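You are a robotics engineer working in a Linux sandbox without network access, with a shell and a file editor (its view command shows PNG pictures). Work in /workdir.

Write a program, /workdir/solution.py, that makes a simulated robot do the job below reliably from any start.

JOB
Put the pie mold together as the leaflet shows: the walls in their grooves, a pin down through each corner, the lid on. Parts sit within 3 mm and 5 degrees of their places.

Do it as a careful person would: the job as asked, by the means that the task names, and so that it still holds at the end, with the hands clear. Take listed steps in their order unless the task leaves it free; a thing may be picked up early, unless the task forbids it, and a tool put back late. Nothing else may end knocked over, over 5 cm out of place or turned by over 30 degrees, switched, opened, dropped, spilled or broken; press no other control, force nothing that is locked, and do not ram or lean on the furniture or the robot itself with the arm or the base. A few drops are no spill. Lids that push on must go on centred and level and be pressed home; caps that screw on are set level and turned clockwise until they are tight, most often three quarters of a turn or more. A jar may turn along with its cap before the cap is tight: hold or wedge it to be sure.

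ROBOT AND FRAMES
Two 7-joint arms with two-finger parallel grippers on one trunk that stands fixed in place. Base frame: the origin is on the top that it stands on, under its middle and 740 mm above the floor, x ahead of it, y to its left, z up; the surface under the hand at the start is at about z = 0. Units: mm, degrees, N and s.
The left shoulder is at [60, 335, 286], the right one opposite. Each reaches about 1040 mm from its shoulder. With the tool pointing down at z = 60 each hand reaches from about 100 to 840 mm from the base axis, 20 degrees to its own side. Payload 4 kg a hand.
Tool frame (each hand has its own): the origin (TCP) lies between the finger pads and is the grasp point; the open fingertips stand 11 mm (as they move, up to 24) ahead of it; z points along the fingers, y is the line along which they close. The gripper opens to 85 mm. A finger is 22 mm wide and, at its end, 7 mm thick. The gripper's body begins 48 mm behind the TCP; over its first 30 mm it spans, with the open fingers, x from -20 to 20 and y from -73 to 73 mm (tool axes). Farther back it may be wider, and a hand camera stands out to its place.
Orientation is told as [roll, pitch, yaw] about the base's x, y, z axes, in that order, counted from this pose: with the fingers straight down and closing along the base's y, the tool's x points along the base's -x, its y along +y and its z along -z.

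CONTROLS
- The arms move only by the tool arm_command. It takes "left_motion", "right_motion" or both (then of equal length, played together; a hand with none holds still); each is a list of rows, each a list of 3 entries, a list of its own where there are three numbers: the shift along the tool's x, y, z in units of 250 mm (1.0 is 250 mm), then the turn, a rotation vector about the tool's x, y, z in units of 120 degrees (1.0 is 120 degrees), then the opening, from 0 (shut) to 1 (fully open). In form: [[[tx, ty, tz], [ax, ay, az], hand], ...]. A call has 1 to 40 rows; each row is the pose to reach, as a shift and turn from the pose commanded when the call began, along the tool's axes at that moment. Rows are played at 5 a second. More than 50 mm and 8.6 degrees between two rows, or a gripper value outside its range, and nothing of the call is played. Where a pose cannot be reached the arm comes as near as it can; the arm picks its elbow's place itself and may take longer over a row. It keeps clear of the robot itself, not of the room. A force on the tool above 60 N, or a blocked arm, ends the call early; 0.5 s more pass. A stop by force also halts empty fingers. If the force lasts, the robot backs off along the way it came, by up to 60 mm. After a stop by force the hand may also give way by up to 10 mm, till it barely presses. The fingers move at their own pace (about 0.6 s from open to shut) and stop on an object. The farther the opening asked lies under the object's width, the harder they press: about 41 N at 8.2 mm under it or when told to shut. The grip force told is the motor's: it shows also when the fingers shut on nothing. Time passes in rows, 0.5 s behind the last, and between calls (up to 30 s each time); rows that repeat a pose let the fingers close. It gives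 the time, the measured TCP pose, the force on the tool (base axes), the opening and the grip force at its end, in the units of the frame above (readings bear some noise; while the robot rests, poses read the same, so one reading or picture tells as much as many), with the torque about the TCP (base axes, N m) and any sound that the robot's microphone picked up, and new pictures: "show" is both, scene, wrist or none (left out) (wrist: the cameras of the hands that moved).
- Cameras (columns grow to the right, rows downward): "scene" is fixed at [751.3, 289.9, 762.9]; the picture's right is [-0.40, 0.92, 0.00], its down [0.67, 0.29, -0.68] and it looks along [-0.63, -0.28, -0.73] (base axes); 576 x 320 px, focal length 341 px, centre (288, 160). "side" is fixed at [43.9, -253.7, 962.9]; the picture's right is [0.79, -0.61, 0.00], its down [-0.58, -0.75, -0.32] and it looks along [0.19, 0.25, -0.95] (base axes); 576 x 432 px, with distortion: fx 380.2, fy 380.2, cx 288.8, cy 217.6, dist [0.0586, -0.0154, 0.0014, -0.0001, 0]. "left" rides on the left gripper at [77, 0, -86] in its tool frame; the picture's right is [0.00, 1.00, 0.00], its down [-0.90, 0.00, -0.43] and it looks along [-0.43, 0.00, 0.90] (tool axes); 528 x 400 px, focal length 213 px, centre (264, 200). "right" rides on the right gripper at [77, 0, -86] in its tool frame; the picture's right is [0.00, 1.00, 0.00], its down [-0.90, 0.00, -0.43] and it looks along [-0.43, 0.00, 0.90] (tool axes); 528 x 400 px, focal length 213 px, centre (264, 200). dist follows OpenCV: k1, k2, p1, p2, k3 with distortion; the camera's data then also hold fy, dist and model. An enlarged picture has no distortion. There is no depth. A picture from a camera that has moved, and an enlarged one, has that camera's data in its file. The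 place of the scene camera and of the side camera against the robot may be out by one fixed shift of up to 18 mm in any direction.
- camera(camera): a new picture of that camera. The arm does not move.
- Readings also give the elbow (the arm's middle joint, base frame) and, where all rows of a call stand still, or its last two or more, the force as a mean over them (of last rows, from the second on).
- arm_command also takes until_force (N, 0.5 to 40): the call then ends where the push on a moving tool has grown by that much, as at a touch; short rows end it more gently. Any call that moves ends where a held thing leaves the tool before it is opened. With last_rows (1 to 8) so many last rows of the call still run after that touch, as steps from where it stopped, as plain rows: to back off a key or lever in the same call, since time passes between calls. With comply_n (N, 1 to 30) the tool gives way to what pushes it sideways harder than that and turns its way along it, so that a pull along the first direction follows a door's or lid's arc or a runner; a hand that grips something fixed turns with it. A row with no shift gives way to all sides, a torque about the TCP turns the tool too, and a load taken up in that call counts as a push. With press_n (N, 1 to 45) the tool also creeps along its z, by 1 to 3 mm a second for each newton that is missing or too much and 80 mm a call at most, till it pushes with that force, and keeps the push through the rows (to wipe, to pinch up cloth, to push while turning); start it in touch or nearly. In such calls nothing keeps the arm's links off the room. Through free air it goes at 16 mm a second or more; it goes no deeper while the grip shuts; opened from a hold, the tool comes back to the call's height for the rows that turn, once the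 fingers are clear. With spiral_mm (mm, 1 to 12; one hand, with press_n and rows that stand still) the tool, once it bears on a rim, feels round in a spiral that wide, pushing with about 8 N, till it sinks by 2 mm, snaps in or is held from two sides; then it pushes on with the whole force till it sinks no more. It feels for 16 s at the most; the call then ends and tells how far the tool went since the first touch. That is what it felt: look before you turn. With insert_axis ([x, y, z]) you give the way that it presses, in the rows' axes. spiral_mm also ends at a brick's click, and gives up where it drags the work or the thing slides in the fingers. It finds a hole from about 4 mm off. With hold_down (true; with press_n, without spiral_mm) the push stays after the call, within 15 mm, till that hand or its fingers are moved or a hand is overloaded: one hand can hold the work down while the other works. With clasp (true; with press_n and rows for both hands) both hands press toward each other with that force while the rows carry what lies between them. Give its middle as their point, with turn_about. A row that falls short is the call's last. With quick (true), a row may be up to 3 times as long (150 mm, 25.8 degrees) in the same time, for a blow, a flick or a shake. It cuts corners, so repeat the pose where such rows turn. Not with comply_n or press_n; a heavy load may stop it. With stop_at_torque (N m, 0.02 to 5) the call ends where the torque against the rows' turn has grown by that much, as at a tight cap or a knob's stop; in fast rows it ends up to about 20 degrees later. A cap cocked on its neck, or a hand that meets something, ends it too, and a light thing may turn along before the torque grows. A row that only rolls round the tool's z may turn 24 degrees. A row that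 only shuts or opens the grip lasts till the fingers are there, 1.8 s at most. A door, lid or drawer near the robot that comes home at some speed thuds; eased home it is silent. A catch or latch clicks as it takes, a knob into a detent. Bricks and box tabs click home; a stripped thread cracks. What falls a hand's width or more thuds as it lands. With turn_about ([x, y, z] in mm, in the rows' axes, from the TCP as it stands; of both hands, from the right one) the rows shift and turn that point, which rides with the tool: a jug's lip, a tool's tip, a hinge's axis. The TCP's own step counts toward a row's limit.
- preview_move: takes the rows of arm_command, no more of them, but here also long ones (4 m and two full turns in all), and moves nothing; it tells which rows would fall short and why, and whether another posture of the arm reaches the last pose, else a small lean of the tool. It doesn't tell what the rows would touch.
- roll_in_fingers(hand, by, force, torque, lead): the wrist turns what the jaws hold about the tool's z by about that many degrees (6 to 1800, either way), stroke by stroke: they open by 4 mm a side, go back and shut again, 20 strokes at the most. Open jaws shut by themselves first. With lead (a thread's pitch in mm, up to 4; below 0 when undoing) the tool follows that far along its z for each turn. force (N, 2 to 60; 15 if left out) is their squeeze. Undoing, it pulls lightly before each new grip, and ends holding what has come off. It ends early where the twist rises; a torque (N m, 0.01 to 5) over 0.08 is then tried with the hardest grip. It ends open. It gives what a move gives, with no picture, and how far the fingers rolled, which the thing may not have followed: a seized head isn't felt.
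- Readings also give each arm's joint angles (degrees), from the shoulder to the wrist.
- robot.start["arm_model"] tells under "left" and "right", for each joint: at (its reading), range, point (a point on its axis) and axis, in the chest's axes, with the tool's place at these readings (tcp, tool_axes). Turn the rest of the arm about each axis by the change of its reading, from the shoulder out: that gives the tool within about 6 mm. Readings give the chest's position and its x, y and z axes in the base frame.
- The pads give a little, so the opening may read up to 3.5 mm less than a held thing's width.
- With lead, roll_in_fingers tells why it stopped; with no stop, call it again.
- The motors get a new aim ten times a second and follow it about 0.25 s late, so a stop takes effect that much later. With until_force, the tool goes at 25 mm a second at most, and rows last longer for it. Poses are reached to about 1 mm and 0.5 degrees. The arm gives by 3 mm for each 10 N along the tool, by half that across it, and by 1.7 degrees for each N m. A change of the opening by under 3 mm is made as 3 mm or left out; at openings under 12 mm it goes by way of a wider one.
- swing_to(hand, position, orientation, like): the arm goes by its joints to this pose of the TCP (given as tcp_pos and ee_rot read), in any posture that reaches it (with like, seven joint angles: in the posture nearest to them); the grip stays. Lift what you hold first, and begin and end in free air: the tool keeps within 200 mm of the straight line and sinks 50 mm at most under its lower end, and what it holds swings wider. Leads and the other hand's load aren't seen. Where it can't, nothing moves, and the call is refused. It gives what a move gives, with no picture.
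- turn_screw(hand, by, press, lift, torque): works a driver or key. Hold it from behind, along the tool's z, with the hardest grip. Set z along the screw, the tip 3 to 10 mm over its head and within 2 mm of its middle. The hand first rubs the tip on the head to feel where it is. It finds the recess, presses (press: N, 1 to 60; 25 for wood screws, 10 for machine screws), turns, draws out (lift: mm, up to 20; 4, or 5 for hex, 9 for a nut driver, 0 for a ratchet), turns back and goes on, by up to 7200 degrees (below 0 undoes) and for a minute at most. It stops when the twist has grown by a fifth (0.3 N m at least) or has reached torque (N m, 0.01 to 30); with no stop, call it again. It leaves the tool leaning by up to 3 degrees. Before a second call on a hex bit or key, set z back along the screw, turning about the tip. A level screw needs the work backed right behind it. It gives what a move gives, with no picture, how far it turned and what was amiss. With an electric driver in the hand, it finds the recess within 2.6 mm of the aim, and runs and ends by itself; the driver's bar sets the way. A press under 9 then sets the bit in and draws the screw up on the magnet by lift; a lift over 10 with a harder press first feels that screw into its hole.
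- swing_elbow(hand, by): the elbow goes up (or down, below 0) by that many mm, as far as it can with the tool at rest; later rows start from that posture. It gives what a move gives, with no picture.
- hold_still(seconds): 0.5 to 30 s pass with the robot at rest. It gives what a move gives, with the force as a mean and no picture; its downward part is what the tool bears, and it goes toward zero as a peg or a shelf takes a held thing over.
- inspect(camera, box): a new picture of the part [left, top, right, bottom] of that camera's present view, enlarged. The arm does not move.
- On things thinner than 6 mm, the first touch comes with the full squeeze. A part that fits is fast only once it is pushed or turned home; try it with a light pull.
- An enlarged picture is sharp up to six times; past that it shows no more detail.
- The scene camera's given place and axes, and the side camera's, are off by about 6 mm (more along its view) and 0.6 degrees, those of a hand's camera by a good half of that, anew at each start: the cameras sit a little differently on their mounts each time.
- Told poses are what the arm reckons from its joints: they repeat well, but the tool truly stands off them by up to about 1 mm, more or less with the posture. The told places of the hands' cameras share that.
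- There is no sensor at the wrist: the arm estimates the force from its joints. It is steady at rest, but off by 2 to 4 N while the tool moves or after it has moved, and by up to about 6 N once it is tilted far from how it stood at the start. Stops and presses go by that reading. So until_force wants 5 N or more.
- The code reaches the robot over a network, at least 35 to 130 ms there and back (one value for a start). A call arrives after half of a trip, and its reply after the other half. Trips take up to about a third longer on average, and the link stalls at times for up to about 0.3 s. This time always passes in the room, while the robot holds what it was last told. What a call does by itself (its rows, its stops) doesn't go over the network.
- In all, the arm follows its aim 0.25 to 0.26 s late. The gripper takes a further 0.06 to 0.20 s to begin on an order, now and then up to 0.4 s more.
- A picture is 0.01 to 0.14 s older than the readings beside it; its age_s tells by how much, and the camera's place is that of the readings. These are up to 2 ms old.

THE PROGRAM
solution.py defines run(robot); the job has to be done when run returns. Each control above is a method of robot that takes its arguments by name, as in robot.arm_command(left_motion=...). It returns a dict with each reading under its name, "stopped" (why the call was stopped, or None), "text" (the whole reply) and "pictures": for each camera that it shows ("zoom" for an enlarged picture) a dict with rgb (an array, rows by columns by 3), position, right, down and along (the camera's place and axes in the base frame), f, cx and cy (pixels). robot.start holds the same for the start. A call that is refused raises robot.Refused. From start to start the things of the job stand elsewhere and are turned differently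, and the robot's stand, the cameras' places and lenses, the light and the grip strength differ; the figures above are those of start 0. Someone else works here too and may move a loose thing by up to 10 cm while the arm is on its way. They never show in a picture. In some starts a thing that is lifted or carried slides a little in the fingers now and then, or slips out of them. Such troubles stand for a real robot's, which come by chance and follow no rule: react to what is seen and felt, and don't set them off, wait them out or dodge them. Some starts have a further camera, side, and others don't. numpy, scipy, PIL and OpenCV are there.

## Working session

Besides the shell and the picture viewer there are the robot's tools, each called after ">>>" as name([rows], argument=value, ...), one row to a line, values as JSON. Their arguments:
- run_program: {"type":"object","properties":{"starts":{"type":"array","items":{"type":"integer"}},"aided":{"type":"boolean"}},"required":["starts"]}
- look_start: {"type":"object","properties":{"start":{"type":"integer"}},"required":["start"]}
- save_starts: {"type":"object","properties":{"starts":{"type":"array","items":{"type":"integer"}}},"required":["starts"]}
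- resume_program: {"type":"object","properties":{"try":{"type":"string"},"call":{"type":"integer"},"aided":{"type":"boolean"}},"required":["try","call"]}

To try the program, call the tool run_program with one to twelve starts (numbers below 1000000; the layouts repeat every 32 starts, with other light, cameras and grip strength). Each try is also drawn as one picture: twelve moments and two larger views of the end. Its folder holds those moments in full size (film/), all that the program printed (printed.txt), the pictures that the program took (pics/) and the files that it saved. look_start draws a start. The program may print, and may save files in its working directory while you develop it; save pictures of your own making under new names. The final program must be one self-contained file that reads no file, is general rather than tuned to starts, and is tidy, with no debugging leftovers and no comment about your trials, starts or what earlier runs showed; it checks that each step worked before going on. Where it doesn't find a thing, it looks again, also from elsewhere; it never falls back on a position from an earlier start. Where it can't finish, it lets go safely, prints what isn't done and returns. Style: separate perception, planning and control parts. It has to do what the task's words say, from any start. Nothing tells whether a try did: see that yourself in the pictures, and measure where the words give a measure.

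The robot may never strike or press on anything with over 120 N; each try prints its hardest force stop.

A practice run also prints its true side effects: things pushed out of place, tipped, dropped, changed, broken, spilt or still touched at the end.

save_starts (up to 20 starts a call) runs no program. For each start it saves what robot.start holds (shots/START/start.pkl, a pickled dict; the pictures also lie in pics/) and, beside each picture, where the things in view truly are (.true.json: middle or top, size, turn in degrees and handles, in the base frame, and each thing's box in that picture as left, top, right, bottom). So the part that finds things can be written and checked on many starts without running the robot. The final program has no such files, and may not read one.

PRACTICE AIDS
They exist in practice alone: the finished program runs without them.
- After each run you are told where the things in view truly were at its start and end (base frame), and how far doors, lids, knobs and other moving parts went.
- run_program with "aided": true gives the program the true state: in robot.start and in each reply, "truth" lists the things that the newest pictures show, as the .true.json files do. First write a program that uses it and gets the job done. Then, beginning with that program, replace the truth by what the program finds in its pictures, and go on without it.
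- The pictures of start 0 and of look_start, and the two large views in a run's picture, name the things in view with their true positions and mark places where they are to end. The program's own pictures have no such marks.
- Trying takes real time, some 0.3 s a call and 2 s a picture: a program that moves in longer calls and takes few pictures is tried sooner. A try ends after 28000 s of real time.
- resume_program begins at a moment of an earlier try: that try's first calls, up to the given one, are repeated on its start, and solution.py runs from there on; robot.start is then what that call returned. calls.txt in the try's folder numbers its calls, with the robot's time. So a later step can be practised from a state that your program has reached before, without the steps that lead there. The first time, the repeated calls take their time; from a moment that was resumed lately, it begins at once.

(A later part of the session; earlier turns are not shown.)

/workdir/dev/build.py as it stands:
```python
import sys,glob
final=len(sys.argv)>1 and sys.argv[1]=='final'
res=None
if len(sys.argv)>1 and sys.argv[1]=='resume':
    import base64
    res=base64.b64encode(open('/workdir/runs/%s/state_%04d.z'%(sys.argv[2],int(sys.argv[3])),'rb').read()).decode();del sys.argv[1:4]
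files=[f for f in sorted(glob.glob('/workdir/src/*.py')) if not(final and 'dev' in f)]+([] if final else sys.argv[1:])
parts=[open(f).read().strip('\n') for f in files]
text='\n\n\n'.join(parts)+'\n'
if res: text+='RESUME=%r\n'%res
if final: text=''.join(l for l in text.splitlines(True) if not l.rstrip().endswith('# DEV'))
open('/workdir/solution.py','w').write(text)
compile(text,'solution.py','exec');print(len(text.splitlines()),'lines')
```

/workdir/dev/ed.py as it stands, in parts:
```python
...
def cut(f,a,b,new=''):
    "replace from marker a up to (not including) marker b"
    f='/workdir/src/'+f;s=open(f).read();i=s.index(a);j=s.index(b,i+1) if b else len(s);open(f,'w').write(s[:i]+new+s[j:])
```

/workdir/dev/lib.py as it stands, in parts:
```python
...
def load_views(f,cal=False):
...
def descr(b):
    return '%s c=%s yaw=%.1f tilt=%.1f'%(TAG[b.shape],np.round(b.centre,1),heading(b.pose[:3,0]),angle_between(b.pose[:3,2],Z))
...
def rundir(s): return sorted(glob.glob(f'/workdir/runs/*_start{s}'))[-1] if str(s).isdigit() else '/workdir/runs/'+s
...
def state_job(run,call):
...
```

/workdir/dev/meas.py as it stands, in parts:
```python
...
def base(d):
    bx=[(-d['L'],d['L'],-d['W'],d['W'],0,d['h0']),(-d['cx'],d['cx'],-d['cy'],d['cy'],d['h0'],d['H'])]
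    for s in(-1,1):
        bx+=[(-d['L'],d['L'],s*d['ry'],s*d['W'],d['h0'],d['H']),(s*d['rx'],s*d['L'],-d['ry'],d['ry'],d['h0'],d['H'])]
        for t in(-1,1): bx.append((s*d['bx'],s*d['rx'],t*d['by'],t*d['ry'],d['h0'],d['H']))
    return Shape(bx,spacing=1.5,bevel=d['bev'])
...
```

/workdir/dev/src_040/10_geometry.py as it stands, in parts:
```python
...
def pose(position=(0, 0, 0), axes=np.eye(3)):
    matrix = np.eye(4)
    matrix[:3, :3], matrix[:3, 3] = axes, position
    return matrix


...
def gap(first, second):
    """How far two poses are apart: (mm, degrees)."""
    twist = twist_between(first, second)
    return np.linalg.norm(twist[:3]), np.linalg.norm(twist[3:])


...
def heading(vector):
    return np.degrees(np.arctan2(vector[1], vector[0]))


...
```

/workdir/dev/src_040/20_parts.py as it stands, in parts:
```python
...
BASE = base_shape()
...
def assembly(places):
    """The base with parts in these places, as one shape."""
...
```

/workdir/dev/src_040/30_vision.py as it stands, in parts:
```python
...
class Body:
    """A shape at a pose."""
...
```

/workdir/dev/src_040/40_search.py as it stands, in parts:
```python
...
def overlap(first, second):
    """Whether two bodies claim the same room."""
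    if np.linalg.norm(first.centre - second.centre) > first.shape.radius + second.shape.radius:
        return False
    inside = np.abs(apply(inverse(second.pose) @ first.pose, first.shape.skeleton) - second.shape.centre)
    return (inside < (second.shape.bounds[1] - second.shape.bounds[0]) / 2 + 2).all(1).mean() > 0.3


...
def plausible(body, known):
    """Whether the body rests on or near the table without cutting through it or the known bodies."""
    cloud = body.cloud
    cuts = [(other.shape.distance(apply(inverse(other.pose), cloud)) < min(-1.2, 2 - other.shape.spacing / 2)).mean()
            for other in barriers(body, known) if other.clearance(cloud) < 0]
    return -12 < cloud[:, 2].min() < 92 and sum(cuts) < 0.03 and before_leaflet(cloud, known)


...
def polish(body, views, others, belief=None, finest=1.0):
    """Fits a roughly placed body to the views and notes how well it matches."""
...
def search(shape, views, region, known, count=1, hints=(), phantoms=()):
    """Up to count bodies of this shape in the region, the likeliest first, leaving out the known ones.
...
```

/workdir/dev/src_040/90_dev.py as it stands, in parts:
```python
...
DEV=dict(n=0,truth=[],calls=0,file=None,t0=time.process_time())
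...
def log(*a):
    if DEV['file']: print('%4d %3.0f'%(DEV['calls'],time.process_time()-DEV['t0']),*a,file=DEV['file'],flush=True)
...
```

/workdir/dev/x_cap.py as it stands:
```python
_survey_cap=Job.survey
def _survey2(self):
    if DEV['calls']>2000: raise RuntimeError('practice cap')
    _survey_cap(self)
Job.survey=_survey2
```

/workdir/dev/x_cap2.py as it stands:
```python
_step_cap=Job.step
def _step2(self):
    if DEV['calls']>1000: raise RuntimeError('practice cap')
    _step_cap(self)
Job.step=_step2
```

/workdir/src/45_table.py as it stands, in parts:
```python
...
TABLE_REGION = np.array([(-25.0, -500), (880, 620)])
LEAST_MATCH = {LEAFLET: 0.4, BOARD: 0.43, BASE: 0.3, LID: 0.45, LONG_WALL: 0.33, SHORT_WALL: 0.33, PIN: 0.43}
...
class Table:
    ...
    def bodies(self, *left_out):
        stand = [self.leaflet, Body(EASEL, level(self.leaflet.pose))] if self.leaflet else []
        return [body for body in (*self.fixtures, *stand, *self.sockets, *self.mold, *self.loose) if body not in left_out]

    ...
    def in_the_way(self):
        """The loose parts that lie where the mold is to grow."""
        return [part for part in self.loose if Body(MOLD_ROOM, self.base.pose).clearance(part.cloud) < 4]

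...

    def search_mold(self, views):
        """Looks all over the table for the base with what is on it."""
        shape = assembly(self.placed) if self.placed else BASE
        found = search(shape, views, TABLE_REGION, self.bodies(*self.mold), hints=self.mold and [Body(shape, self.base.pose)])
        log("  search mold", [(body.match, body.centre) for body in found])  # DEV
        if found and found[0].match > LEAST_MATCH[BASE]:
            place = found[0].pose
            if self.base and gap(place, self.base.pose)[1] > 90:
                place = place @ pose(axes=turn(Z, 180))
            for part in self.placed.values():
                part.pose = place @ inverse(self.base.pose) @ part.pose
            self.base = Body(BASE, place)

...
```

```bash
cd /workdir; W=190 dev/L 162 | grep -vE "feel|travel" | head -120
```

```text
391 fit long 0.58 [270.5 94. 13.7] yaw=-105.3 lean=90.1 <[0.5 0. -0.3] -0 t90> right 200.0
400 refresh long 0.65 [270.4 94.2 14.] yaw=-105.3 lean=89.6 <[0.4 0.2 0.] -0 t90>
400 SETBACK a long wall cannot be taken 
454 search mold [(np.float64(0.30317115837900005), array([315.77, -99.03, 36.74]))]
454 find ['lid 0.75 [356.4 -154.5 24.5] yaw=90.1 lean=0.8 <[-0.6 0.5 0.5] 0 t0>']
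454 find ['pin 0.83 [226.9 241.4 42.] yaw=-0.1 lean=0.6 <[0.9 0.4 0.] 0 t2>', 'pin 0.82 [211.1 -78.7 42.2] yaw=-0.0 lean=1.7 <[0.1 0.3 0.2] 0 t2>', 'pin 0.80 [290.7 242.4 42.] yaw=-0.1 lean=
454 find ['long 0.63 [228.8 105.7 37.6] yaw=74.7 lean=0.4 <[-0.2 0.7 0.6] -0 t0>']
454 find ['short 0.61 [80.1 -183. 33.8] yaw=163.6 lean=0.5 <[0.1 0. 0.8] -0 t0>', 'short 0.54 [370.6 29.9 33.3] yaw=90.2 lean=0.6 <[-0.4 -0.1 0.3] 0 t0>']
463 sits long 0.10 [307.6 -51.2 35.4] yaw=0.2 lean=4.7 <[0.6 -134.2 -1.6] 105 t0> [-4.1 4.1 -1.4] 3.8
472 refresh long 0.19 [300.4 -45.7 33.9] yaw=-3.3 lean=156.8 <[-6.6 -128.7 -3.1] 102 t0>
480 refresh long 0.23 [303.5 -42.9 38.1] yaw=-179.8 lean=160.3 <[-3.5 -125.9 1.1] -75 t0>
480 find ['lid 0.75 [356.4 -154.5 24.5] yaw=90.1 lean=0.8 <[-0.6 0.5 0.5] 0 t0>']
480 find ['pin 0.83 [226.9 241.4 42.] yaw=-0.1 lean=0.6 <[0.9 0.4 0.] 0 t2>', 'pin 0.82 [211.1 -78.7 42.2] yaw=-0.0 lean=1.7 <[0.1 0.3 0.2] 0 t2>', 'pin 0.80 [290.7 242.4 42.] yaw=-0.1 lean=
480 find ['long 0.62 [228.8 105.7 37.6] yaw=74.7 lean=0.4 <[-0.2 0.7 0.6] -0 t0>', 'long 0.50 [270.1 93.7 14.1] yaw=-105.4 lean=90.4 <[0.1 -0.3 0.1] -0 t90>']
480 find ['short 0.61 [80.1 -183. 33.8] yaw=163.6 lean=0.5 <[0.1 0. 0.8] -0 t0>', 'short 0.54 [370.6 29.9 33.3] yaw=90.2 lean=0.6 <[-0.4 -0.1 0.3] 0 t0>']
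488 refresh lid 0.76 [357.5 -154.9 24.1] yaw=90.0 lean=0.3 <[0.5 0.1 0.1] 0 t0>
496 refresh pin 0.89 [211.1 -78.7 42.] yaw=-0.4 lean=1.7 <[0.1 0.3 -0.] 0 t2>
504 refresh pin 0.88 [276.2 -78.5 42.] yaw=-0.4 lean=1.5 <[0.2 0.5 -0.] 0 t2>
504 mounts [84.14 -0.61 -92.09] [75.74 0.18 -79.09]
504 fit pin 0.88 [276.2 -78.5 42.] yaw=-0.4 lean=1.5 <[0.2 0.5 -0.] 0 t2> left 15.7
512 refresh pin 0.87 [276.2 -78.8 41.9] yaw=-0.4 lean=1.6 <[0.2 0.2 -0.1] 0 t2>
516 hover pin 0.79 [276.1 -79.3 42.] yaw=-0.5 lean=2.2 <[0.1 -0.3 -0.] 0 t2>
516 final pin 0.87 [276.2 -78.8 41.9] yaw=-0.5 lean=1.7 <[0.2 0.2 -0.1] 0 t2>
522 grip left 13.7 [0.2 -0.3 0.4]
524 load pin 0.61 [276.4 -78.8 41.9] yaw=-0.3 lean=1.7 <[0.4 0.2 -1.1] 0 t2> [-0.3 0. -0.1 -0. 0.1 -0.]
524 exit [0. 0. 9.]
531 load pin 0.74 [276.7 -79.3 118.1] yaw=89.8 lean=0.2 <[-0.3 0.7 -0.9] 0 t1> [-0.3 0. -0.1 -0.1 0.1 -0.]
531 point -1.7 -0.0 0.66 second 0.31
539 bore [-1.4 -0.8] 0.60
544 peck 0 [0.2 0.6 -0.4] [0.1 -1.3 0.6]
550 fit pin 0.89 [211.1 -78.7 42.] yaw=-0.4 lean=1.7 <[0.1 0.3 -0.] 0 t2> left 15.8
559 refresh pin 0.89 [211.2 -78.6 42.] yaw=-0.5 lean=1.9 <[0.2 0.4 0.] 0 t2>
563 hover pin 0.79 [210.8 -78.7 42.] yaw=-0.8 lean=2.4 <[-0.2 0.3 -0.] 0 t2>
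563 final pin 0.89 [210.9 -78.7 42.] yaw=-0.6 lean=2.3 <[-0.1 0.3 0.] 0 t2>
570 grip left 13.7 [-0.7 -0.5 0.4]
572 load pin 0.64 [210.8 -79. 42.] yaw=-0.7 lean=2.3 <[-0.2 -0. 0.] 0 t2> [0.5 -0. 0.7 0.1 -0.2 0.]
572 exit [0. 0. 9.]
579 load pin 0.56 [210.8 -79.3 118.1] yaw=-0.1 lean=0.2 <[0.8 -0.3 0.1] 0 t0> [0.5 -0.1 0.7 0.3 -0.2 0.]
579 point -1.0 0.1 0.38 second 0.18
586 bore [-0.8 -1.] 0.64
591 peck 0 [-0.1 -0.5 0.3] [-1.9 -0.9 0.6]
597 fit pin 0.57 [210.4 -80.8 41.7] yaw=-0.1 lean=0.2 <[1.4 0.2 -0.3] 0 t3> left 15.8
606 refresh pin 0.88 [209.2 -81.3 42.] yaw=-0.0 lean=2.4 <[0.2 -0.3 -0.] 0 t3>
610 hover pin 0.81 [209.5 -81.3 42.] yaw=-0.2 lean=2.6 <[0.5 -0.3 -0.] 0 t3>
610 final pin 0.89 [209.6 -81.1 42.] yaw=-0.4 lean=3.0 <[0.6 -0.1 -0.] 0 t3>
618 grip left 13.7 [-2. -1.6 0.8]
620 load pin 0.68 [210. -81.8 42.] yaw=-0.3 lean=3.0 <[0. -0.8 -0.] 0 t3> [-0. 0.1 -0.5 -0.3 -0.2 0.]
620 exit [0. 0. 9.]
627 load pin 0.75 [211.2 -78.8 117.9] yaw=30.1 lean=0.2 <[0.2 0.2 -0.1] 0 t0> [-0. 0.1 -0.4 -0.4 -0.2 -0.]
627 point -0.7 -0.2 0.61 second 0.28
635 bore [-1.1 -1.] 0.56
640 peck 0 [0.1 -0.3 0.2] [-0.6 -0.7 0.2]
646 fit pin 0.57 [210.1 -80.7 41.9] yaw=29.9 lean=0.2 <[0.1 1.3 -0.1] 0 t5> left 15.8
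655 refresh pin 0.88 [209.5 -81.7 42.] yaw=29.8 lean=4.1 <[-0.5 0.3 0.] 0 t5>
659 hover pin 0.82 [210.1 -82. 41.9] yaw=28.8 lean=4.2 <[0.1 -0. -0.1] 0 t5>
659 final pin 0.90 [210. -81.5 42.] yaw=28.8 lean=4.9 <[-0. 0.5 -0.] 0 t5>
667 grip left 13.7 [0.5 -0.6 1.9]
669 load pin 0.68 [210. -81.6 42.] yaw=28.8 lean=4.9 <[-0. 0.4 -0.] 0 t5> [0.1 0. -0.2 -0.1 0.2 0.]
669 exit [0. 0. 9.]
676 load pin 0.75 [211.3 -78.9 117.7] yaw=90.0 lean=0.2 <[0.3 0.1 -0.3] 0 t0> [0.1 0. -0.1 -0.2 0.2 0.]
676 point -1.2 -0.1 0.62 second 0.28
681 bore [-0.8 -0.8] 0.58
686 peck 0 [0.2 -0.5 -0.1] [-0.4 -0.3 1.1]
690 fit pin 0.57 [210.9 -80.5 41.9] yaw=90.0 lean=0.4 <[-0.1 0.5 -0.1] 0 t3> left 15.8
699 refresh pin 0.88 [211.7 -80.1 42.] yaw=89.8 lean=2.8 <[0.7 0.9 -0.] 0 t3>
703 hover pin 0.81 [211.7 -80.7 42.] yaw=89.9 lean=2.7 <[0.7 0.3 -0.] 0 t3>
703 final pin 0.88 [211.3 -80.2 41.9] yaw=90.0 lean=3.4 <[0.3 0.8 -0.1] 0 t3>
712 grip left 13.7 [0.2 -0.2 0.7]
714 load pin 0.66 [211.7 -80. 41.9] yaw=89.9 lean=3.4 <[0.7 0. -0.1] 0 t3> [0.8 0.2 -0.3 -0.2 -0.1 0.]
714 exit [0. 0. 9.]
721 load pin 0.73 [211.8 -78.8 117.4] yaw=120.1 lean=0.1 <[0.8 0.2 0.4] 0 t0> [0.8 0.2 -0.3 -0.5 -0.1 0.]
721 point -1.2 -0.2 0.61 second 0.30
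727 bore [-0.9 -0.9] 0.61
732 peck 0 [0.7 -0.1 -0.3] [0.7 -0.9 0.7]
736 fit pin 0.57 [211.1 -81.2 42.] yaw=120.0 lean=0.5 <[-0.9 -1.2 -0.] 0 t4> left 15.8
746 refresh pin 0.88 [212.4 -79.4 41.9] yaw=119.6 lean=2.6 <[0.4 0.6 -0.1] 0 t4>
750 hover pin 0.78 [212. -79.6 42.] yaw=119.6 lean=3.6 <[-0. 0.4 -0.] 0 t4>
750 final pin 0.88 [211.9 -79.6 42.] yaw=119.6 lean=3.7 <[-0.1 0.4 -0.] 0 t4>
759 grip left 13.7 [0. -0.5 2.6]
761 load pin 0.62 [211.7 -79.4 42.] yaw=119.5 lean=3.7 <[-0.3 0.6 -0.] 0 t4> [-0.4 -0. 0.2 0.1 -0.3 0.]
761 exit [0. 0. 9.]
768 load pin 0.55 [211.4 -78.9 118.1] yaw=120.0 lean=0.1 <[0.4 0.1 0.1] 0 t0> [-0.4 -0.1 0.2 0.2 -0.3 0.]
768 point -1.4 -0.0 0.38 second 0.21
773 bore [-0.6 -1.] 0.64
778 peck 0 [-0.1 -0. 0.2] [-0.7 -1.3 1.4]
782 fit pin 0.57 [210.1 -80.4 41.9] yaw=120.0 lean=0.2 <[1.1 0.6 -0.1] 0 t3> left 15.8
791 refresh pin 0.89 [209. -81. 41.9] yaw=120.1 lean=2.3 <[-0. 0. -0.1] 0 t3>
795 hover pin 0.80 [209.2 -80.9 42.] yaw=120.1 lean=2.4 <[0.2 0.1 -0.] 0 t3>
795 final pin 0.90 [209.3 -80.8 42.] yaw=120.1 lean=2.8 <[0.3 0.2 -0.] 0 t3>
802 grip left 13.7 [0.6 -0.9 0.8]
804 load pin 0.66 [209.8 -81.1 42.] yaw=120.1 lean=2.8 <[-0.2 -0.1 -0.] 0 t3> [0. 0.1 -0.4 -0.2 0.1 0.]
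804 exit [0. 0. 9.]
811 load pin 0.74 [211.5 -78.7 117.7] yaw=180.0 lean=0.1 <[0.5 -0.7 0.7] 0 t0> [0. 0.1 -0.4 -0.4 0.1 0.]
811 point -0.7 -0.1 0.68 second 0.29
816 bore [-0.9 -0.8] 0.50
821 peck 0 [-0.6 -0.1 -0.] [0.5 -1. 0.5]
825 fit pin 0.57 [210.4 -80.4 42.1] yaw=179.5 lean=0.2 <[0.4 1.6 0.1] 0 t5> left 15.8
834 refresh pin 0.89 [210.4 -81.5 42.1] yaw=179.4 lean=4.2 <[0.4 0.5 0.1] 0 t5>
838 hover pin 0.82 [210.7 -81.4 41.9] yaw=178.9 lean=4.2 <[0.7 0.6 -0.1] 0 t5>
838 final pin 0.90 [210.5 -81.4 42.] yaw=179.0 lean=4.5 <[0.5 0.6 -0.] 0 t5>
844 grip left 13.7 [-0.8 -1.6 1.2]
846 load pin 0.68 [210.4 -81.4 42.] yaw=179.1 lean=4.6 <[0.4 0.6 -0.] 0 t5> [-0.2 -0. -0.2 0.1 -0.1 -0.]
846 exit [0. 0. 9.]
853 load pin 0.74 [211.5 -78.5 118.2] yaw=-179.8 lean=0.3 <[0.5 0.5 0.2] 0 t0> [-0.2 -0.1 -0.2 0.2 -0.1 0.]
853 point -1.3 -0.0 0.62 second 0.28
861 bore [-1. -0.9] 0.60
866 peck 0 [0.2 -0. -0.1] [0.1 -0.1 0.4]
870 fit pin 0.57 [210.3 -79.6 41.9] yaw=179.7 lean=0.4 <[-0.7 1.4 -0.1] 0 t5> left 15.8
879 refresh pin 0.88 [211.3 -81.3 41.9] yaw=-179.7 lean=4.7 <[0.3 -0.3 -0.1] 0 t5>
883 hover pin 0.81 [211.6 -81. 41.9] yaw=179.9 lean=4.7 <[0.6 -0. -0.1] 0 t5>
883 final pin 0.88 [211.4 -81.1 41.9] yaw=179.8 lean=4.8 <[0.4 -0.1 -0.1] 0 t5>
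891 grip left 13.7 [0.2 -1.1 0.5]
893 load pin 0.69 [211.2 -81. 41.9] yaw=179.6 lean=4.7 <[0.2 0. -0.1] 0 t5> [-0.4 -0. 0.6 0.1 -0.2 -0.]
893 exit [0. 0. 9.]
900 load pin 0.76 [211.5 -79.6 117.6] yaw=-179.9 lean=0.1 <[0.5 0.4 -0.4] 0 t0> [-0.4 -0. 0.6 0.1 -0.2 0.]
900 point -1.0 -0.0 0.61 second 0.28
905 bore [-1. -0.9] 0.59
908 peck 0 [0.3 -0.5 -0.4] [0.2 -0.4 0.2]
914 fit pin 0.57 [210.5 -80.4 41.8] yaw=179.7 lean=0.3 <[-0.5 0.6 -0.2] 0 t4> left 15.8
923 refresh pin 0.75 [211.9 -80.5 42.] yaw=179.7 lean=3.0 <[0.9 0.5 -0.] 0 t4>
```

```bash
cd /workdir; sed -n '/^def search/,/^def [a-z_]*(.*$/p' src/40_search.py | head -60; sed -n '/^def overlap/,/^def likenesses/p' src/40_search.py; grep -h "search mold" runs/03[0-9]_start*/log.txt runs/04*_start*/log.txt | sed -E 's/.*float64\(([0-9.]{4}).*/\1/' | sort | uniq -c | awk '{printf "%s:%s ", $2,$1}'; ls runs/041_start162/*survey*
```

```text
def search(shape, views, region, known, count=1, hints=(), phantoms=()):
    """Up to count bodies of this shape in the region, the likeliest first, leaving out the known ones.

    What looks like one of the phantoms, which a close look did not find, counts for less.
    """
    def worth(body):
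        return body.match * min(1, 0.3 + shows_grey(views, body, known)) - 0.1 * likenesses(body, phantoms)

    def best(bodies, most, rivals=1):
        return distinct(sorted(bodies, key=worth, reverse=True), most, rivals)

    def fitted(guesses):
        guesses = [body for body in guesses if not any(overlap(body, other) for other in barriers(body, known))]
        for body in guesses:
            body.match = shake_into_place([body], best_views(views, body, 4, known), rough_belief(body), (3, 2), known, 120)
        guesses = [polish(body, views, known) for body in best(guesses, 3 + 3 * count, 2)]
        return [body for body in guesses if shape in (LEAFLET, BOARD) or plausible(body, known)]

    if shape is PIN:
        fits = search_pins(views, region, known)
    else:
        relief = Relief(views, region, known)
        guesses = [body for stance in stances(shape) for body in relief.candidates(shape, stance, 12 if shape is LEAFLET else 2 + 2 * count)]
        fits = fitted(guesses + [Body(shape, hint.pose) for hint in hints if hint.shape is shape])
        if shape in NAMES and sum(worth(body) > SURE_MATCH[shape] for body in best(fits, count)) < count:
            fits += fitted([body for stance in odd_stances(shape) for body in relief.candidates(shape, stance, 1 + count)])
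    found = [right_way_round(body, views, known) for body in best(fits, count)]
    for body in found:
        body.match = worth(body)
    return found


def shows_brass(views, pin, others):
def search_pins(views, region, known):
    """All pins in the region, standing or lying, the likeliest first, leaving out the known ones."""
    pins = []
    for head, support in brass_heads(views, region, known):
        stands = [np.eye(3)] if head[2] > 40 else [turn(Z, yaw) @ turn(Y, 85) for yaw in range(0, 360, 10)]
        guesses = [Body(PIN, pose(head - PIN_HEAD_MIDDLE * axes[:, 2], axes)) for axes in stands]
        if before_leaflet(head[None], known) and not any(other.shape is PIN and other.clearance(head[None]) < 3 for other in known):
            near = best_views(views, guesses[0], 6, known)
            pin = max(guesses, key=lambda guess: edge_match(near, [guess], 2.5, known)[0])
            polish(pin, views, [*known, Body(SOCKET, pin.pose)] if pin.lean < 30 else known, rough_belief(pin, 0.4))
            pin.match = support
            pins.append(pin)
    return pins
def overlap(first, second):
    """Whether two bodies claim the same room."""
    if np.linalg.norm(first.centre - second.centre) > first.shape.radius + second.shape.radius:
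        return False
    inside = np.abs(apply(inverse(second.pose) @ first.pose, first.shape.skeleton) - second.shape.centre)
    return (inside < (second.shape.bounds[1] - second.shape.bounds[0]) / 2 + 2).all(1).mean() > 0.3


def likenesses(body, others):
0.08:4 0.09:7 0.12:1 0.14:1 0.21:1 0.23:1 0.24:3 0.25:1 0.26:3 0.27:1 0.29:1 0.30:2 0.35:1 0.37:3 0.38:1 0.39:1 0.40:3 0.41:3 0.42:2 0.43:4 0.44:3 0.45:3 0.47:2 0.48:5 0.49:1 0.50:5 0.51:1 0.52:3 0.53:2 0.54:6 0.55:10 0.56:14 0.57:25 0.58:34 0.59:49 0.60:36 0.61:18 0.62:21 0.63:14 0.64:15 0.65:11 0.66:4 0.67:3 0.68:2 0.69:1 0.70:3 0.71:1 0.72:2 0.73:2 runs/041_start162/008_survey.pkl
```

```bash
cd /workdir; for f in runs/03[0-9]_start*/log.txt runs/04*_start*/log.txt; do grep -H "search mold" $f | sed -E 's/np.float64|array//g' | awk -v f=$f '{s=$0; match(s,/\(\(([0-9.]+)/); v=substr(s,RSTART+2,5)+0; if (v<0.46) print substr(f,6,13), $2, substr(s,RSTART,80)}'; done | cut -c1-130
```

```text
031_start141/ 899 ((0.35153545121475516), ([208.16,  36.61,  41.75]))]
031_start142/ 855 ((0.4404901010673415), ([193.16, 122.3 ,  43.99]))]
031_start142/ 279 ((0.0856240289175497), ([252.31, 299.15,   4.48]))]
031_start142/ 368 ((0.09728292279971648), ([252.84, 303.77,   4.46]))]
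031_start142/ 490 ((0.4519704939253202), ([191.48, 122.48,   3.7 ]))]
031_start142/ 586 ((0.42335734559258653), ([192.89, 122.59,   4.23]))]
031_start142/ 695 ((0.45602213327961966), ([192.5 , 122.71,   4.03]))]
031_start142/ 751 ((0.4444703994311549), ([192.78, 122.62,   4.28]))]
031_start142/ 797 ((0.4155601050569484), ([192.83, 122.59,   4.13]))]
031_start142/ 855 ((0.4270088568529669), ([192.15, 122.48,   3.63]))]
031_start142/ 899 ((0.4150031785802161), ([192.22, 122.52,   3.55]))]
031_start142/ 981 ((0.4397564209160314), ([190.34, 122.49,  34.59]))]
031_start142/ 1022 ((0.4362017016803053), ([190.31, 122.43,  34.52]))]
031_start142/ 1081 ((0.40664862585216865), ([190.13, 122.66,  34.41]))]
031_start148/ 811 ((0.2142547386562558), ([209.01,  88.17,  44.99]))]
031_start148/ 377 ((0.3853723493234008), ([252.09, 100.25,   2.85]))]
031_start148/ 439 ((0.14661477330193526), ([341.92, 125.44,   2.75]))]
031_start148/ 802 ((0.30773890774826196), ([252.06, 100.12,  34.88]))]
031_start148/ 853 ((0.12019539446134035), ([312.04, -97.6 ,   5.62]))]
031_start148/ 955 ((0.09468892303684034), ([308.52, 259.95,   6.46]))]
031_start150/ 927 ((0.09138544316672306), ([311.63, 256.99,   2.95]))]
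036_start151/ 341 ((0.4509592341201801), ([229.3 ,  72.42,   2.79]))]
036_start156/ 330 ((0.23390245850106295), ([264.81,  71.89,   4.58]))]
036_start158/ 989 ((0.4148946538213271), ([185.94, 136.72,  41.77]))]
036_start159/ 903 ((0.2483654286838436), ([235.39, 122.48,   4.14]))]
036_start160/ 616 ((0.0916918289305892), ([312.86, 253.23,   3.7 ]))]
036_start160/ 662 ((0.09333766635579242), ([312.81, 257.97,   3.7 ]))]
037_start151/ 5 ((0.2646651051684198), ([157.18,  68.06,   4.7 ]))]
037_start151/ 150 ((0.09461994046213734), ([276.33, 257.57,   4.74]))]
040_start161/ 994 ((0.43309799760444156), ([185.67, 136.15,  44.26]))]
040_start162/ 452 ((0.37420065147557907), ([278.31, 136.21,  34.89]))]
040_start162/ 563 ((0.08204608071139616), ([355.62, 298.59,   5.05]))]
040_start162/ 587 ((0.37943937735533695), ([278.23, 132.06,   5.52]))]
040_start162/ 683 ((0.37483058599279323), ([274.94, 120.97,   4.56]))]
040_start162/ 440 ((0.08692046322481219), ([311.47, -97.65,   5.64]))]
040_start162/ 483 ((0.4314758019379428), ([283.31, 121.94,   3.53]))]
040_start162/ 614 ((0.4035870499486557), ([283.1 , 122.33,   3.67]))]
040_start162/ 728 ((0.29526510549865087), ([293.18, 128.36,   3.84]))]
040_start162/ 767 ((0.08595718807481297), ([311.97, 254.12,   4.18]))]
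040_start163/ 59 ((0.4459279318489093), ([263.11,  80.28,   4.67]))]
040_start164/ 736 ((0.40040729279084797), ([266.25,  92.31,  33.09]))]
040_start167/ 291 ((0.09838134683681361), ([315.91, -97.6 ,   4.92]))]
040_start177/ 316 ((0.39287045055318814), ([263.19,  65.22,  33.95]))]
040_start177/ 481 ((0.24747242465407554), ([250.41, 116.97,   2.74]))]
040_start177/ 572 ((0.27684685454680247), ([250.77, 115.91,   3.7 ]))]
040_start177/ 713 ((0.26972076319865795), ([250.99, 114.17,   2.86]))]
040_start177/ 783 ((0.2686121628645342), ([249.63, 119.54,   3.54]))]
040_start177/ 853 ((0.2573683190620617), ([251.71, 113.69,   4.11]))]
040_start177/ 709 ((0.24603293421120206), ([251.19, 116.52,   3.24]))]
041_start162/ 454 ((0.30317115837900005), ([315.77, -99.03,  36.74]))]
```

```bash
cd /workdir; cat > dev/t2.py <<'EOF'
exec(open('/workdir/dev/lib.py').read())
job,T=state_job('040_start162',389);t=job.table
views,ex=load_views('runs/041_start162/008_survey.pkl')
shape=assembly(t.placed)
print([descr(b) for b in t.in_the_way()], [overlap(Body(shape,t.base.pose),o) for o in t.in_the_way()])
for known in (t.bodies(*t.mold),t.bodies(*t.mold,*t.in_the_way())):
    f=search(shape,views,TABLE_REGION,known,hints=[Body(shape,t.base.pose)])
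    print([(round(b.match,2),b.pose[:3,3],heading(b.pose[:3,0])) for b in f])
b=polish(Body(shape,t.base.pose),views,t.bodies(*t.mold));print(b.match,b.pose[:3,3],plausible(b,t.bodies(*t.mold)))
print(t.base.pose[:3,3])
EOF
python dev/t2.py
```

```text
['long c=[270.5  94.   13.7] yaw=-105.3 tilt=90.1'] [np.True_]
[(np.float64(0.3), array([315.69, -97.8 ,   1.86]), np.float64(-179.99114358299008))]
[(np.float64(0.62), array([268.19,  94.47,   0.74]), np.float64(74.65538174543823))]
0.6732892954246813 [268.25  94.38   0.34] True
[268.87  93.91   0.21]
```

```bash
cd /workdir; cat > dev/e.py <<'EOF'
exec(open('/workdir/dev/ed.py').read())
cut('45_table.py','''    def search_mold(self, views):''','''            if self.base and gap(place, self.base.pose)[1] > 90:''','''    def search_mold(self, views):
        """Looks all over the table for the base with what is on it; the farther from where it was, the better it has to match."""
        shape = assembly(self.placed) if self.placed else BASE
        found = search(shape, views, TABLE_REGION, self.bodies(*self.mold, *self.in_the_way()))
        if self.base:
            found.append(polish(Body(shape, self.base.pose), views, self.bodies(*self.mold)))
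            found.sort(key=lambda body: gap(body.pose, self.base.pose)[0] / 2000 - body.match)
        log("  search mold", [(body.match, body.centre) for body in found])  # DEV
        if found and found[0].match > LEAST_MATCH[BASE]:
            place = found[0].pose
''')
EOF
cat dev/ed.py; python dev/e.py; sed -n '/def search_mold/,/def is_near/p' src/45_table.py; nproc
```

```text
def sub(f,a,b,n=1):
    f='/workdir/src/'+f;s=open(f).read();assert a in s,(f,a);open(f,'w').write(s.replace(a,b,n))
def cut(f,a,b,new=''):
    "replace from marker a up to (not including) marker b"
    f='/workdir/src/'+f;s=open(f).read();i=s.index(a);j=s.index(b,i+1) if b else len(s);open(f,'w').write(s[:i]+new+s[j:])
    def search_mold(self, views):
        """Looks all over the table for the base with what is on it; the farther from where it was, the better it has to match."""
        shape = assembly(self.placed) if self.placed else BASE
        found = search(shape, views, TABLE_REGION, self.bodies(*self.mold, *self.in_the_way()))
        if self.base:
            found.append(polish(Body(shape, self.base.pose), views, self.bodies(*self.mold)))
            found.sort(key=lambda body: gap(body.pose, self.base.pose)[0] / 2000 - body.match)
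        log("  search mold", [(body.match, body.centre) for body in found])  # DEV
        if found and found[0].match > LEAST_MATCH[BASE]:
            place = found[0].pose
            if self.base and gap(place, self.base.pose)[1] > 90:
                place = place @ pose(axes=turn(Z, 180))
            for part in self.placed.values():
                part.pose = place @ inverse(self.base.pose) @ part.pose
            self.base = Body(BASE, place)

    def is_near(self, place, part):
2
```

```bash
cd /workdir; cat > dev/t3.py <<'EOF'
exec(open('/workdir/dev/lib.py').read())
cases=[('040_start162',452),('040_start162',563),('040_start162',683),('040_start162',1440),('040_start162',1728),('040_start177',316),('040_start177',481),('040_start177',783),('040_start167',291),('040_start164',736),('040_start161',994),('036_start160',616),('036_start156',330),('036_start159',903),('036_start151',341),('036_start158',1989)]
import builtins
def log(*a):
    if 'search mold' in a[0]: print('    ',[(round(float(m),2),c.round(1)) for m,c in a[1]])
todo=[]
for run in sorted(set(c[0] for c in cases)):
    L=open(rundir(run)+'/log.txt').read().splitlines()
    dumps=sorted(glob.glob(rundir(run)+'/*_survey.pkl'));k=0;first=None
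    for l in L:
        if 'search mold' in l and first is None: first=l
        if ' mounts ' in l:
            m=re.search(r'float64\(([0-9.]+)',first or '');call=int(first.split()[0]) if first else 0
            if m and float(m[1])<0.46: todo.append((run,call,float(m[1]),dumps[k]))
            k+=1;first=None
todo=todo[int(sys.argv[1])::2]
for run,call,old,f in todo:
    st=max([c for c in (int(s[-6:-2]) for s in glob.glob(rundir(run)+'/state_*.z')) if c<call],default=None)
    if st is None: continue
    job,T=state_job(run,st);t=job.table
    views,ex=load_views(f)
    tr=[x for x in ex['truth'] if x['name']=='pie mold base']
    print(run,call,'old %.2f'%old,'placed',len(t.placed),'in way',len(t.in_the_way()))
    t.search_mold(views)
    print('    err',[(t.base.centre-x['centre']).round(1) for x in tr],flush=True)
EOF
(python dev/t3.py 0 > dev/a1.txt 2>&1 &  python dev/t3.py 1 > dev/a2.txt 2>&1; wait); cat dev/a1.txt dev/a2.txt
```

```text
036_start156 330 old 0.23 placed 0 in way 1
     [(0.63, array([266.7,  17.9,   4.5])), (0.55, array([266.7,  18. ,   4.6]))]
    err [array([-0.3, -0.1,  0.5])]
036_start159 1497 old 0.25 placed 0 in way 2
     [(0.6, array([233.1,  74.8,   3.8])), (0.54, array([233. ,  74.7,   3.6]))]
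    err [array([ 0.1,  0.8, -0.2])]
040_start161 994 old 0.43 placed 8 in way 0
     [(0.44, array([185.7, 136.2,  44.3])), (0.43, array([185.7, 136.1,  44.2]))]
    err [array([-0.4, -0. ,  1.3])]
040_start162 563 old 0.08 placed 0 in way 2
     [(0.58, array([268. ,  94.3,   4.3])), (0.39, array([276.9, 126.8,   4.5]))]
    err [array([-1. ,  0.3,  0.3])]
040_start162 1175 old 0.09 placed 0 in way 1
     [(0.71, array([275.1,  92. ,   4.4])), (0.63, array([275.2,  91.9,   4.5]))]
    err [array([-0.9,  0. ,  0.4])]
040_start162 1502 old 0.40 placed 0 in way 1
     [(0.69, array([274.8,  91.8,   3.6])), (0.6, array([274.8,  91.7,   3.7]))]
    err [array([-1.2, -0.2, -0.4])]
040_start162 1829 old 0.09 placed 0 in way 1
     [(0.67, array([282.2,  90.4,   3.4])), (0.6, array([282.3,  90.6,   3.1]))]
    err [array([-0.8,  0.4, -0.6])]
040_start167 1443 old 0.10 placed 0 in way 5
     [(0.67, array([233.5,  80.8,   6.8])), (0.48, array([239.6,  79. ,   3.3]))]
    err [array([-0.5, -0.2,  2.8])]
040_start177 481 old 0.25 placed 0 in way 1
     [(0.64, array([264.6,  65.3,   3.7])), (0.58, array([264.6,  65.4,   3.5]))]
    err [array([-0.4,  0.3, -0.3])]
040_start177 713 old 0.27 placed 0 in way 1
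     [(0.65, array([264.4,  65.3,   3.4])), (0.6, array([264.4,  65.2,   3.4]))]
    err [array([-0.6,  0.3, -0.6])]
040_start177 853 old 0.26 placed 0 in way 1
     [(0.68, array([264.8,  65. ,   3.4])), (0.59, array([264.8,  65.3,   3.3]))]
    err [array([-0.2,  0. , -0.6])]
036_start158 989 old 0.41 placed 8 in way 0
     [(0.41, array([186.1, 136.8,  41.5])), (0.4, array([186.1, 136.8,  41.6]))]
    err [array([ 1.1, -0.1, -1.5])]
036_start160 616 old 0.09 placed 0 in way 5
     [(0.65, array([257.2,  91.6,   3.3])), (0.49, array([263. ,  89.9,   1.1]))]
    err [array([ 0.2, -0.4, -0.7])]
040_start162 452 old 0.37 placed 1 in way 1
     [(0.67, array([267. ,  94.9,  35.4])), (0.62, array([267. ,  95.1,  35.8]))]
    err [array([-0.7,  0.3,  0.6])]
040_start162 683 old 0.37 placed 0 in way 1
     [(0.63, array([267.5,  94.2,   4.6])), (0.43, array([275.4, 122.9,   4.6]))]
    err [array([-1.5,  0.2,  0.6])]
040_start162 1267 old 0.43 placed 0 in way 1
     [(0.71, array([275.1,  92.1,   4.3])), (0.65, array([275.2,  92.2,   3.9]))]
    err [array([-0.9,  0.1,  0.3])]
040_start162 1759 old 0.30 placed 0 in way 1
     [(0.66, array([282.4,  90.2,   3.3])), (0.61, array([282.5,  90.4,   3.1]))]
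    err [array([-0.6,  0.2, -0.7])]
040_start164 736 old 0.40 placed 1 in way 1
     [(0.41, array([266.2,  92.3,  33.1])), (0.4, array([266.4,  92.2,  33.2]))]
    err [array([-0.5,  0.9, -1.8])]
040_start177 316 old 0.39 placed 1 in way 0
     [(0.39, array([263.2,  65.2,  33.9])), (0.39, array([266. ,  65.8,  34.9]))]
    err [array([-0.3,  0.6, -0.9])]
040_start177 572 old 0.28 placed 0 in way 1
     [(0.66, array([264.5,  65.2,   4. ])), (0.58, array([264.7,  65.3,   3.5]))]
    err [array([-0.5,  0.2,  0. ])]
040_start177 783 old 0.27 placed 0 in way 1
     [(0.59, array([264.5,  65.4,   3.3])), (0.58, array([264.5,  65.4,   3.3]))]
    err [array([-0.5,  0.4, -0.7])]
040_start177 1588 old 0.25 placed 0 in way 1
     [(0.64, array([265.2,  65.1,   3.9])), (0.57, array([265.1,  65.7,   3.9]))]
    err [array([ 0.2, -0.9, -0.1])]
```

```bash
cd /workdir; python dev/lint.py; python dev/build.py resume 040_start162 389 dev/x_cap2.py
```

```text
undefined set()
unused ['run', 'persistent_id', 'persistent_load']
attrs {'CELL', 'STOREY', '__dict__'}
2598 lines
```

>>> resume_program(try="040_start162", call=389, aided=true)

```text
start 162: the program crashed; ended at 1514 s after 649 calls; force stops 0; side effects: none; picture: runs/042_start162/film.png
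truly, at the start (base frame, mm): pie mold base middle [269.0, 94.0, 4.0], turned -105.0 degrees; long mold wall middle [295.0, 304.0, 41.0], turned 0.0 degrees; short mold wall middle [252.0, -291.0, 7.0], turned 14.0 degrees; long mold wall middle [325.0, 440.0, 38.0], turned 119.0 degrees; short mold wall middle [80.0, -183.0, 33.0], turned -16.0 degrees; corner pin middle [226.0, 241.0, 42.0], turned -90.0 degrees; corner pin middle [291.0, 241.0, 42.0], turned -90.0 degrees; corner pin middle [211.0, -79.0, 42.0], turned -90.0 degrees; corner pin middle [276.0, -79.0, 42.0], turned -90.0 degrees; pie mold lid middle [357.0, -155.0, 24.0], turned -90.0 degrees; leaflet middle [537.0, -28.0, 133.0], turned -92.0 degrees; mold parts board middle [295.0, -150.0, 17.0], turned -90.0 degrees; mold parts board middle [295.0, 310.0, 17.0], turned -90.0 degrees
truly, at the end (base frame, mm): pie mold base middle [268.0, 94.0, 4.0], turned -105.0 degrees; long mold wall middle [307.0, 83.0, 37.0], turned 75.0 degrees; short mold wall middle [247.0, 16.0, 37.0], turned -15.0 degrees; long mold wall middle [229.0, 104.0, 37.0], turned -105.0 degrees; short mold wall middle [289.0, 172.0, 37.0], turned 165.0 degrees; corner pin middle [226.0, 241.0, 42.0], turned -90.0 degrees; corner pin middle [333.0, 164.0, 54.0], turned -105.0 degrees; corner pin middle [211.0, -79.0, 42.0], turned -90.0 degrees; corner pin middle [288.0, 1.0, 54.0], turned -104.0 degrees; pie mold lid middle [357.0, -155.0, 24.0], turned -90.0 degrees; mold parts board middle [295.0, -150.0, 17.0], turned -90.0 degrees; leaflet middle [537.0, -28.0, 133.0], turned -92.0 degrees; mold parts board middle [295.0, 310.0, 17.0], turned -90.0 degrees
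setback: a long wall cannot be taken
setback: the right arm was stopped: stopped in row 18 (right hand): the held thing left the tool; the commanded pose is now the measured one
Traceback (most recent call last):
  File "solution.py", line 2504, in run
    if dev_restore(job): return  # DEV
       ~~~~~~~~~~~^^^^^
  File "solution.py", line 2589, in dev_restore
    job.work();job.finish()
    ~~~~~~~~^^
  File "solution.py", line 2479, in work
    self.step()
    ~~~~~~~~~^^
  File "solution.py", line 2595, in _step2
    if DEV['calls']>1000: raise RuntimeError('practice cap')
                          ^^^^^^^^^^^^^^^^^^^^^^^^^^^^^^^^^^
RuntimeError: practice cap
```

```bash
cd /workdir; W=170 dev/L 162 | grep -E "fit|set down|SETBACK|DROP|drag|sits|exit|grip|wipe|refresh|search" | head -80
```

```text
391 fit long 0.58 [270.5 94. 13.7] yaw=-105.3 lean=90.1 <[0.5 0. -0.3] -0 t90> right 200.0
400 refresh long 0.66 [270.1 94.4 14.] yaw=-105.3 lean=89.5 <[0.1 0.4 0.] -0 t90>
400 SETBACK a long wall cannot be taken 
454 search mold [(np.float64(0.6777312706140187), array([266.87, 95.18, 35.06])), (np.float64(0.6394598698555407), array([266.87, 95.22, 35.45]))]
464 sits long 0.65 [229.2 105.1 36.7] yaw=74.6 lean=0.0 <[0.2 0.1 -0.3] -0 t0> [-0.1 0.1 0.] 0.1
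472 refresh long 0.69 [270.2 93.9 13.7] yaw=-105.3 lean=90.1 <[0.2 -0.1 -0.3] -0 t90>
472 fit long 0.69 [270.2 93.9 13.7] yaw=-105.3 lean=90.1 <[0.2 -0.1 -0.3] -0 t90> left 200.0
480 refresh long 0.69 [270.4 93.6 13.5] yaw=-105.4 lean=90.0 <[0.4 -0.4 -0.5] -0 t90>
480 fit long 0.65 [229.2 105.1 36.7] yaw=74.6 lean=0.0 <[0.2 0.1 -0.3] -0 t0> left 1.7
488 refresh long 0.64 [229.2 105.5 36.6] yaw=74.6 lean=0.0 <[0.2 0.5 -0.4] -0 t0>
488 sits long 0.64 [229.2 105.5 36.6] yaw=74.6 lean=0.0 <[0.2 0.5 -0.4] -0 t0> [-0.2 0.5 -0.1] 0.1
501 grip left 2.9 [0.4 -1.3 1.5]
501 exit [0. 0. 9.]
502 set down at [154. 70. 0.] 89.99999999999999
513 fit long 0.69 [270.4 93.6 13.5] yaw=-105.4 lean=90.0 <[0.4 -0.4 -0.5] -0 t90> left 6.1
522 refresh long 0.69 [270.7 93.6 13.5] yaw=-105.4 lean=90.0 <[0.7 -0.4 -0.5] -0 t90>
533 grip left 66.1 [0.2 0.9 1.]
533 exit [0. 0. 9.]
550 grip right 2.9 [-1. 1. -0.4]
611 search mold [(np.float64(0.6297601181957033), array([267.66, 94.22, 4.27])), (np.float64(0.6270706117050875), array([267.69, 94.24, 4.16]))]
619 refresh long 0.62 [246.7 99.9 40.7] yaw=72.0 lean=0.1 <[-0.3 -0.1 -0.3] -0 t0>
619 fit long 0.62 [246.7 99.9 40.7] yaw=72.0 lean=0.1 <[-0.3 -0.1 -0.3] -0 t0> left 1.6
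627 refresh long 0.62 [246.7 100.1 40.7] yaw=72.1 lean=0.1 <[-0.3 0.1 -0.3] 0 t0>
637 grip left 2.9 [-0.3 -0.7 1.2]
637 exit [0. 0. 9.]
684 sits long 0.72 [229. 104.6 36.9] yaw=74.7 lean=0.4 <[-0. -0.4 -0.1] -0 t0> [0. 0.1 -0.1] 0.1
684 fit long 0.68 [149.4 70.7 33.7] yaw=90.0 lean=0.3 <[-0.6 0.7 0.7] -0 t0> left 3.3
692 refresh long 0.66 [150.1 70.1 33.4] yaw=90.1 lean=0.3 <[0.1 0.1 0.4] 0 t0>
705 grip left 2.9 [0. 0.2 1.4]
705 exit [0. 0. 9.]
753 sits long 0.68 [229.5 104.7 36.9] yaw=74.7 lean=0.2 <[0.5 -0.3 -0.1] -0 t0> [0.1 0.3 -0.2] 0.2
753 sits long 0.68 [307.8 83.1 36.5] yaw=-105.1 lean=0.1 <[0.8 0.1 -0.5] -0 t0> [0.1 -0.2 -0.4] 0.4
753 fit short 0.56 [370.7 29.9 33.] yaw=90.1 lean=0.7 <[-0.3 -0.1 -0.] 0 t0> left 2.2
761 refresh short 0.74 [371.1 29.7 32.9] yaw=90.1 lean=0.1 <[0.1 -0.3 -0.1] 0 t0>
771 grip left 2.9 [0.6 0. 1.4]
771 exit [0. 0. 9.]
841 sits long 0.67 [229.3 104.9 37.3] yaw=74.5 lean=0.5 <[0.3 -0.1 0.3] 1 t0> [-0.4 0.1 0.] 0.3
841 sits long 0.63 [307.4 83.4 36.5] yaw=-105.1 lean=0.6 <[-0.6 0.4 -0.5] -0 t0> [-0.6 0.1 -0.6] 0.6
841 sits short 0.65 [247. 16.8 37.] yaw=164.5 lean=0.6 <[0. -0.2 0.] 1 t0> [-0.5 0.5 -0.5] 0.5
841 fit short 0.57 [79.3 -183.1 33.7] yaw=163.6 lean=0.8 <[-0.7 -0.1 0.7] -0 t0> left 5.2
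849 refresh short 0.73 [80.7 -182.8 33.2] yaw=163.8 lean=0.4 <[0.7 0.2 0.2] -0 t0>
859 grip left 2.9 [-0.1 -0.9 1.4]
859 exit [0. 0. 9.]
932 sits long 0.65 [228.9 104.6 37.2] yaw=74.9 lean=0.5 <[-0.1 0.6 0.2] -0 t0> [-0.6 -0.5 -0.2] 0.2
932 sits long 0.66 [307.7 83.2 36.3] yaw=-105.2 lean=0.1 <[0.7 0.2 -0.7] -0 t0> [-0.1 -0.6 -0.8] 0.8
932 sits short 0.69 [246.9 16.6 37.] yaw=164.8 lean=0.7 <[-0.1 0.6 -0.] -0 t0> [-0.6 -0.1 -0.5] 0.5
932 sits short 0.64 [289.4 172.1 37.] yaw=-15.0 lean=0.5 <[0.4 1.1 0.] -0 t0> [-0.5 -0.1 -0.3] 0.3
932 fit pin 0.77 [291.1 242.1 42.1] yaw=0.1 lean=0.2 <[0.1 1.1 0.1] 0 t2> left 6.0
940 refresh pin 0.86 [290.7 241.4 42.] yaw=-0.0 lean=1.3 <[-0.3 0.4 -0.] 0 t2>
950 grip left 13.7 [0.1 -1.1 1.4]
952 exit [0. 0. 9.]
984 sits long 0.64 [228.8 104.8 36.7] yaw=75.0 lean=0.3 <[-0.2 0.8 -0.3] 0 t0> [-0.4 -0.3 -0.2] 0.3
984 sits long 0.66 [307.6 83.9 36.1] yaw=-105.0 lean=0.2 <[0.6 0.9 -0.9] 0 t0> [-0. -0.3 -0.8] 0.8
984 sits short 0.54 [246.8 16.4 36.5] yaw=164.8 lean=0.8 <[-0.2 0.4 -0.5] -0 t0> [-0.8 -0.3 -0.5] 0.5
984 sits short 0.69 [289. 172.4 36.8] yaw=-14.7 lean=0.2 <[-0. 1.4 -0.2] 0 t0> [-0.3 -0.1 -0.3] 0.3
984 sits pin 0.79 [332.5 164.5 53.2] yaw=-15.0 lean=0.3 <[-0.5 0.5 -0.8] 0 t0> [-0.5 -0. -0.8] 0.8
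984 fit pin 0.74 [275.9 -78.4 42.] yaw=-0.2 lean=1.5 <[-0.1 0.6 0.] 0 t2> left 6.2
992 refresh pin 0.75 [276.2 -78.7 42.] yaw=-0.4 lean=1.7 <[0.2 0.3 -0.] 0 t2>
1002 grip left 13.7 [0.4 -0.2 2.1]
1004 exit [0. 0. 9.]
1038 sits long 0.66 [229.1 104.4 36.8] yaw=74.9 lean=0.2 <[0.1 0.4 -0.2] -0 t0> [-0.3 -0.4 -0.2] 0.2
1038 sits long 0.65 [307.8 83.5 36.3] yaw=-105.3 lean=0.2 <[0.8 0.5 -0.7] -0 t0> [0. -0. -0.8] 0.8
1038 sits short 0.68 [247. 16.4 36.9] yaw=164.9 lean=0.5 <[-0. 0.4 -0.1] -0 t0> [-0.4 0. -0.4] 0.4
1038 sits short 0.66 [289.3 172.1 36.7] yaw=-14.9 lean=0.2 <[0.3 0.1 -0.3] 0 t0> [-0.3 0.1 -0.4] 0.4
1038 sits pin 0.75 [333. 163.7 53.4] yaw=-15.2 lean=1.1 <[-0. -0.3 -0.6] 0 t0> [-0.3 -0.2 -0.8] 0.8
1038 sits pin 0.73 [289. 1.5 53.5] yaw=-15.2 lean=1.0 <[1. 0.5 -0.5] 0 t0> [-0.1 0.2 -0.9] 0.9
```

```bash
cd /workdir; cp -r src dev/src_043; sed -i 's/salt=3/salt=4/' dev/x_drop.py; python dev/build.py dev/x_drop.py dev/x_cap.py
```

```text
2626 lines
```

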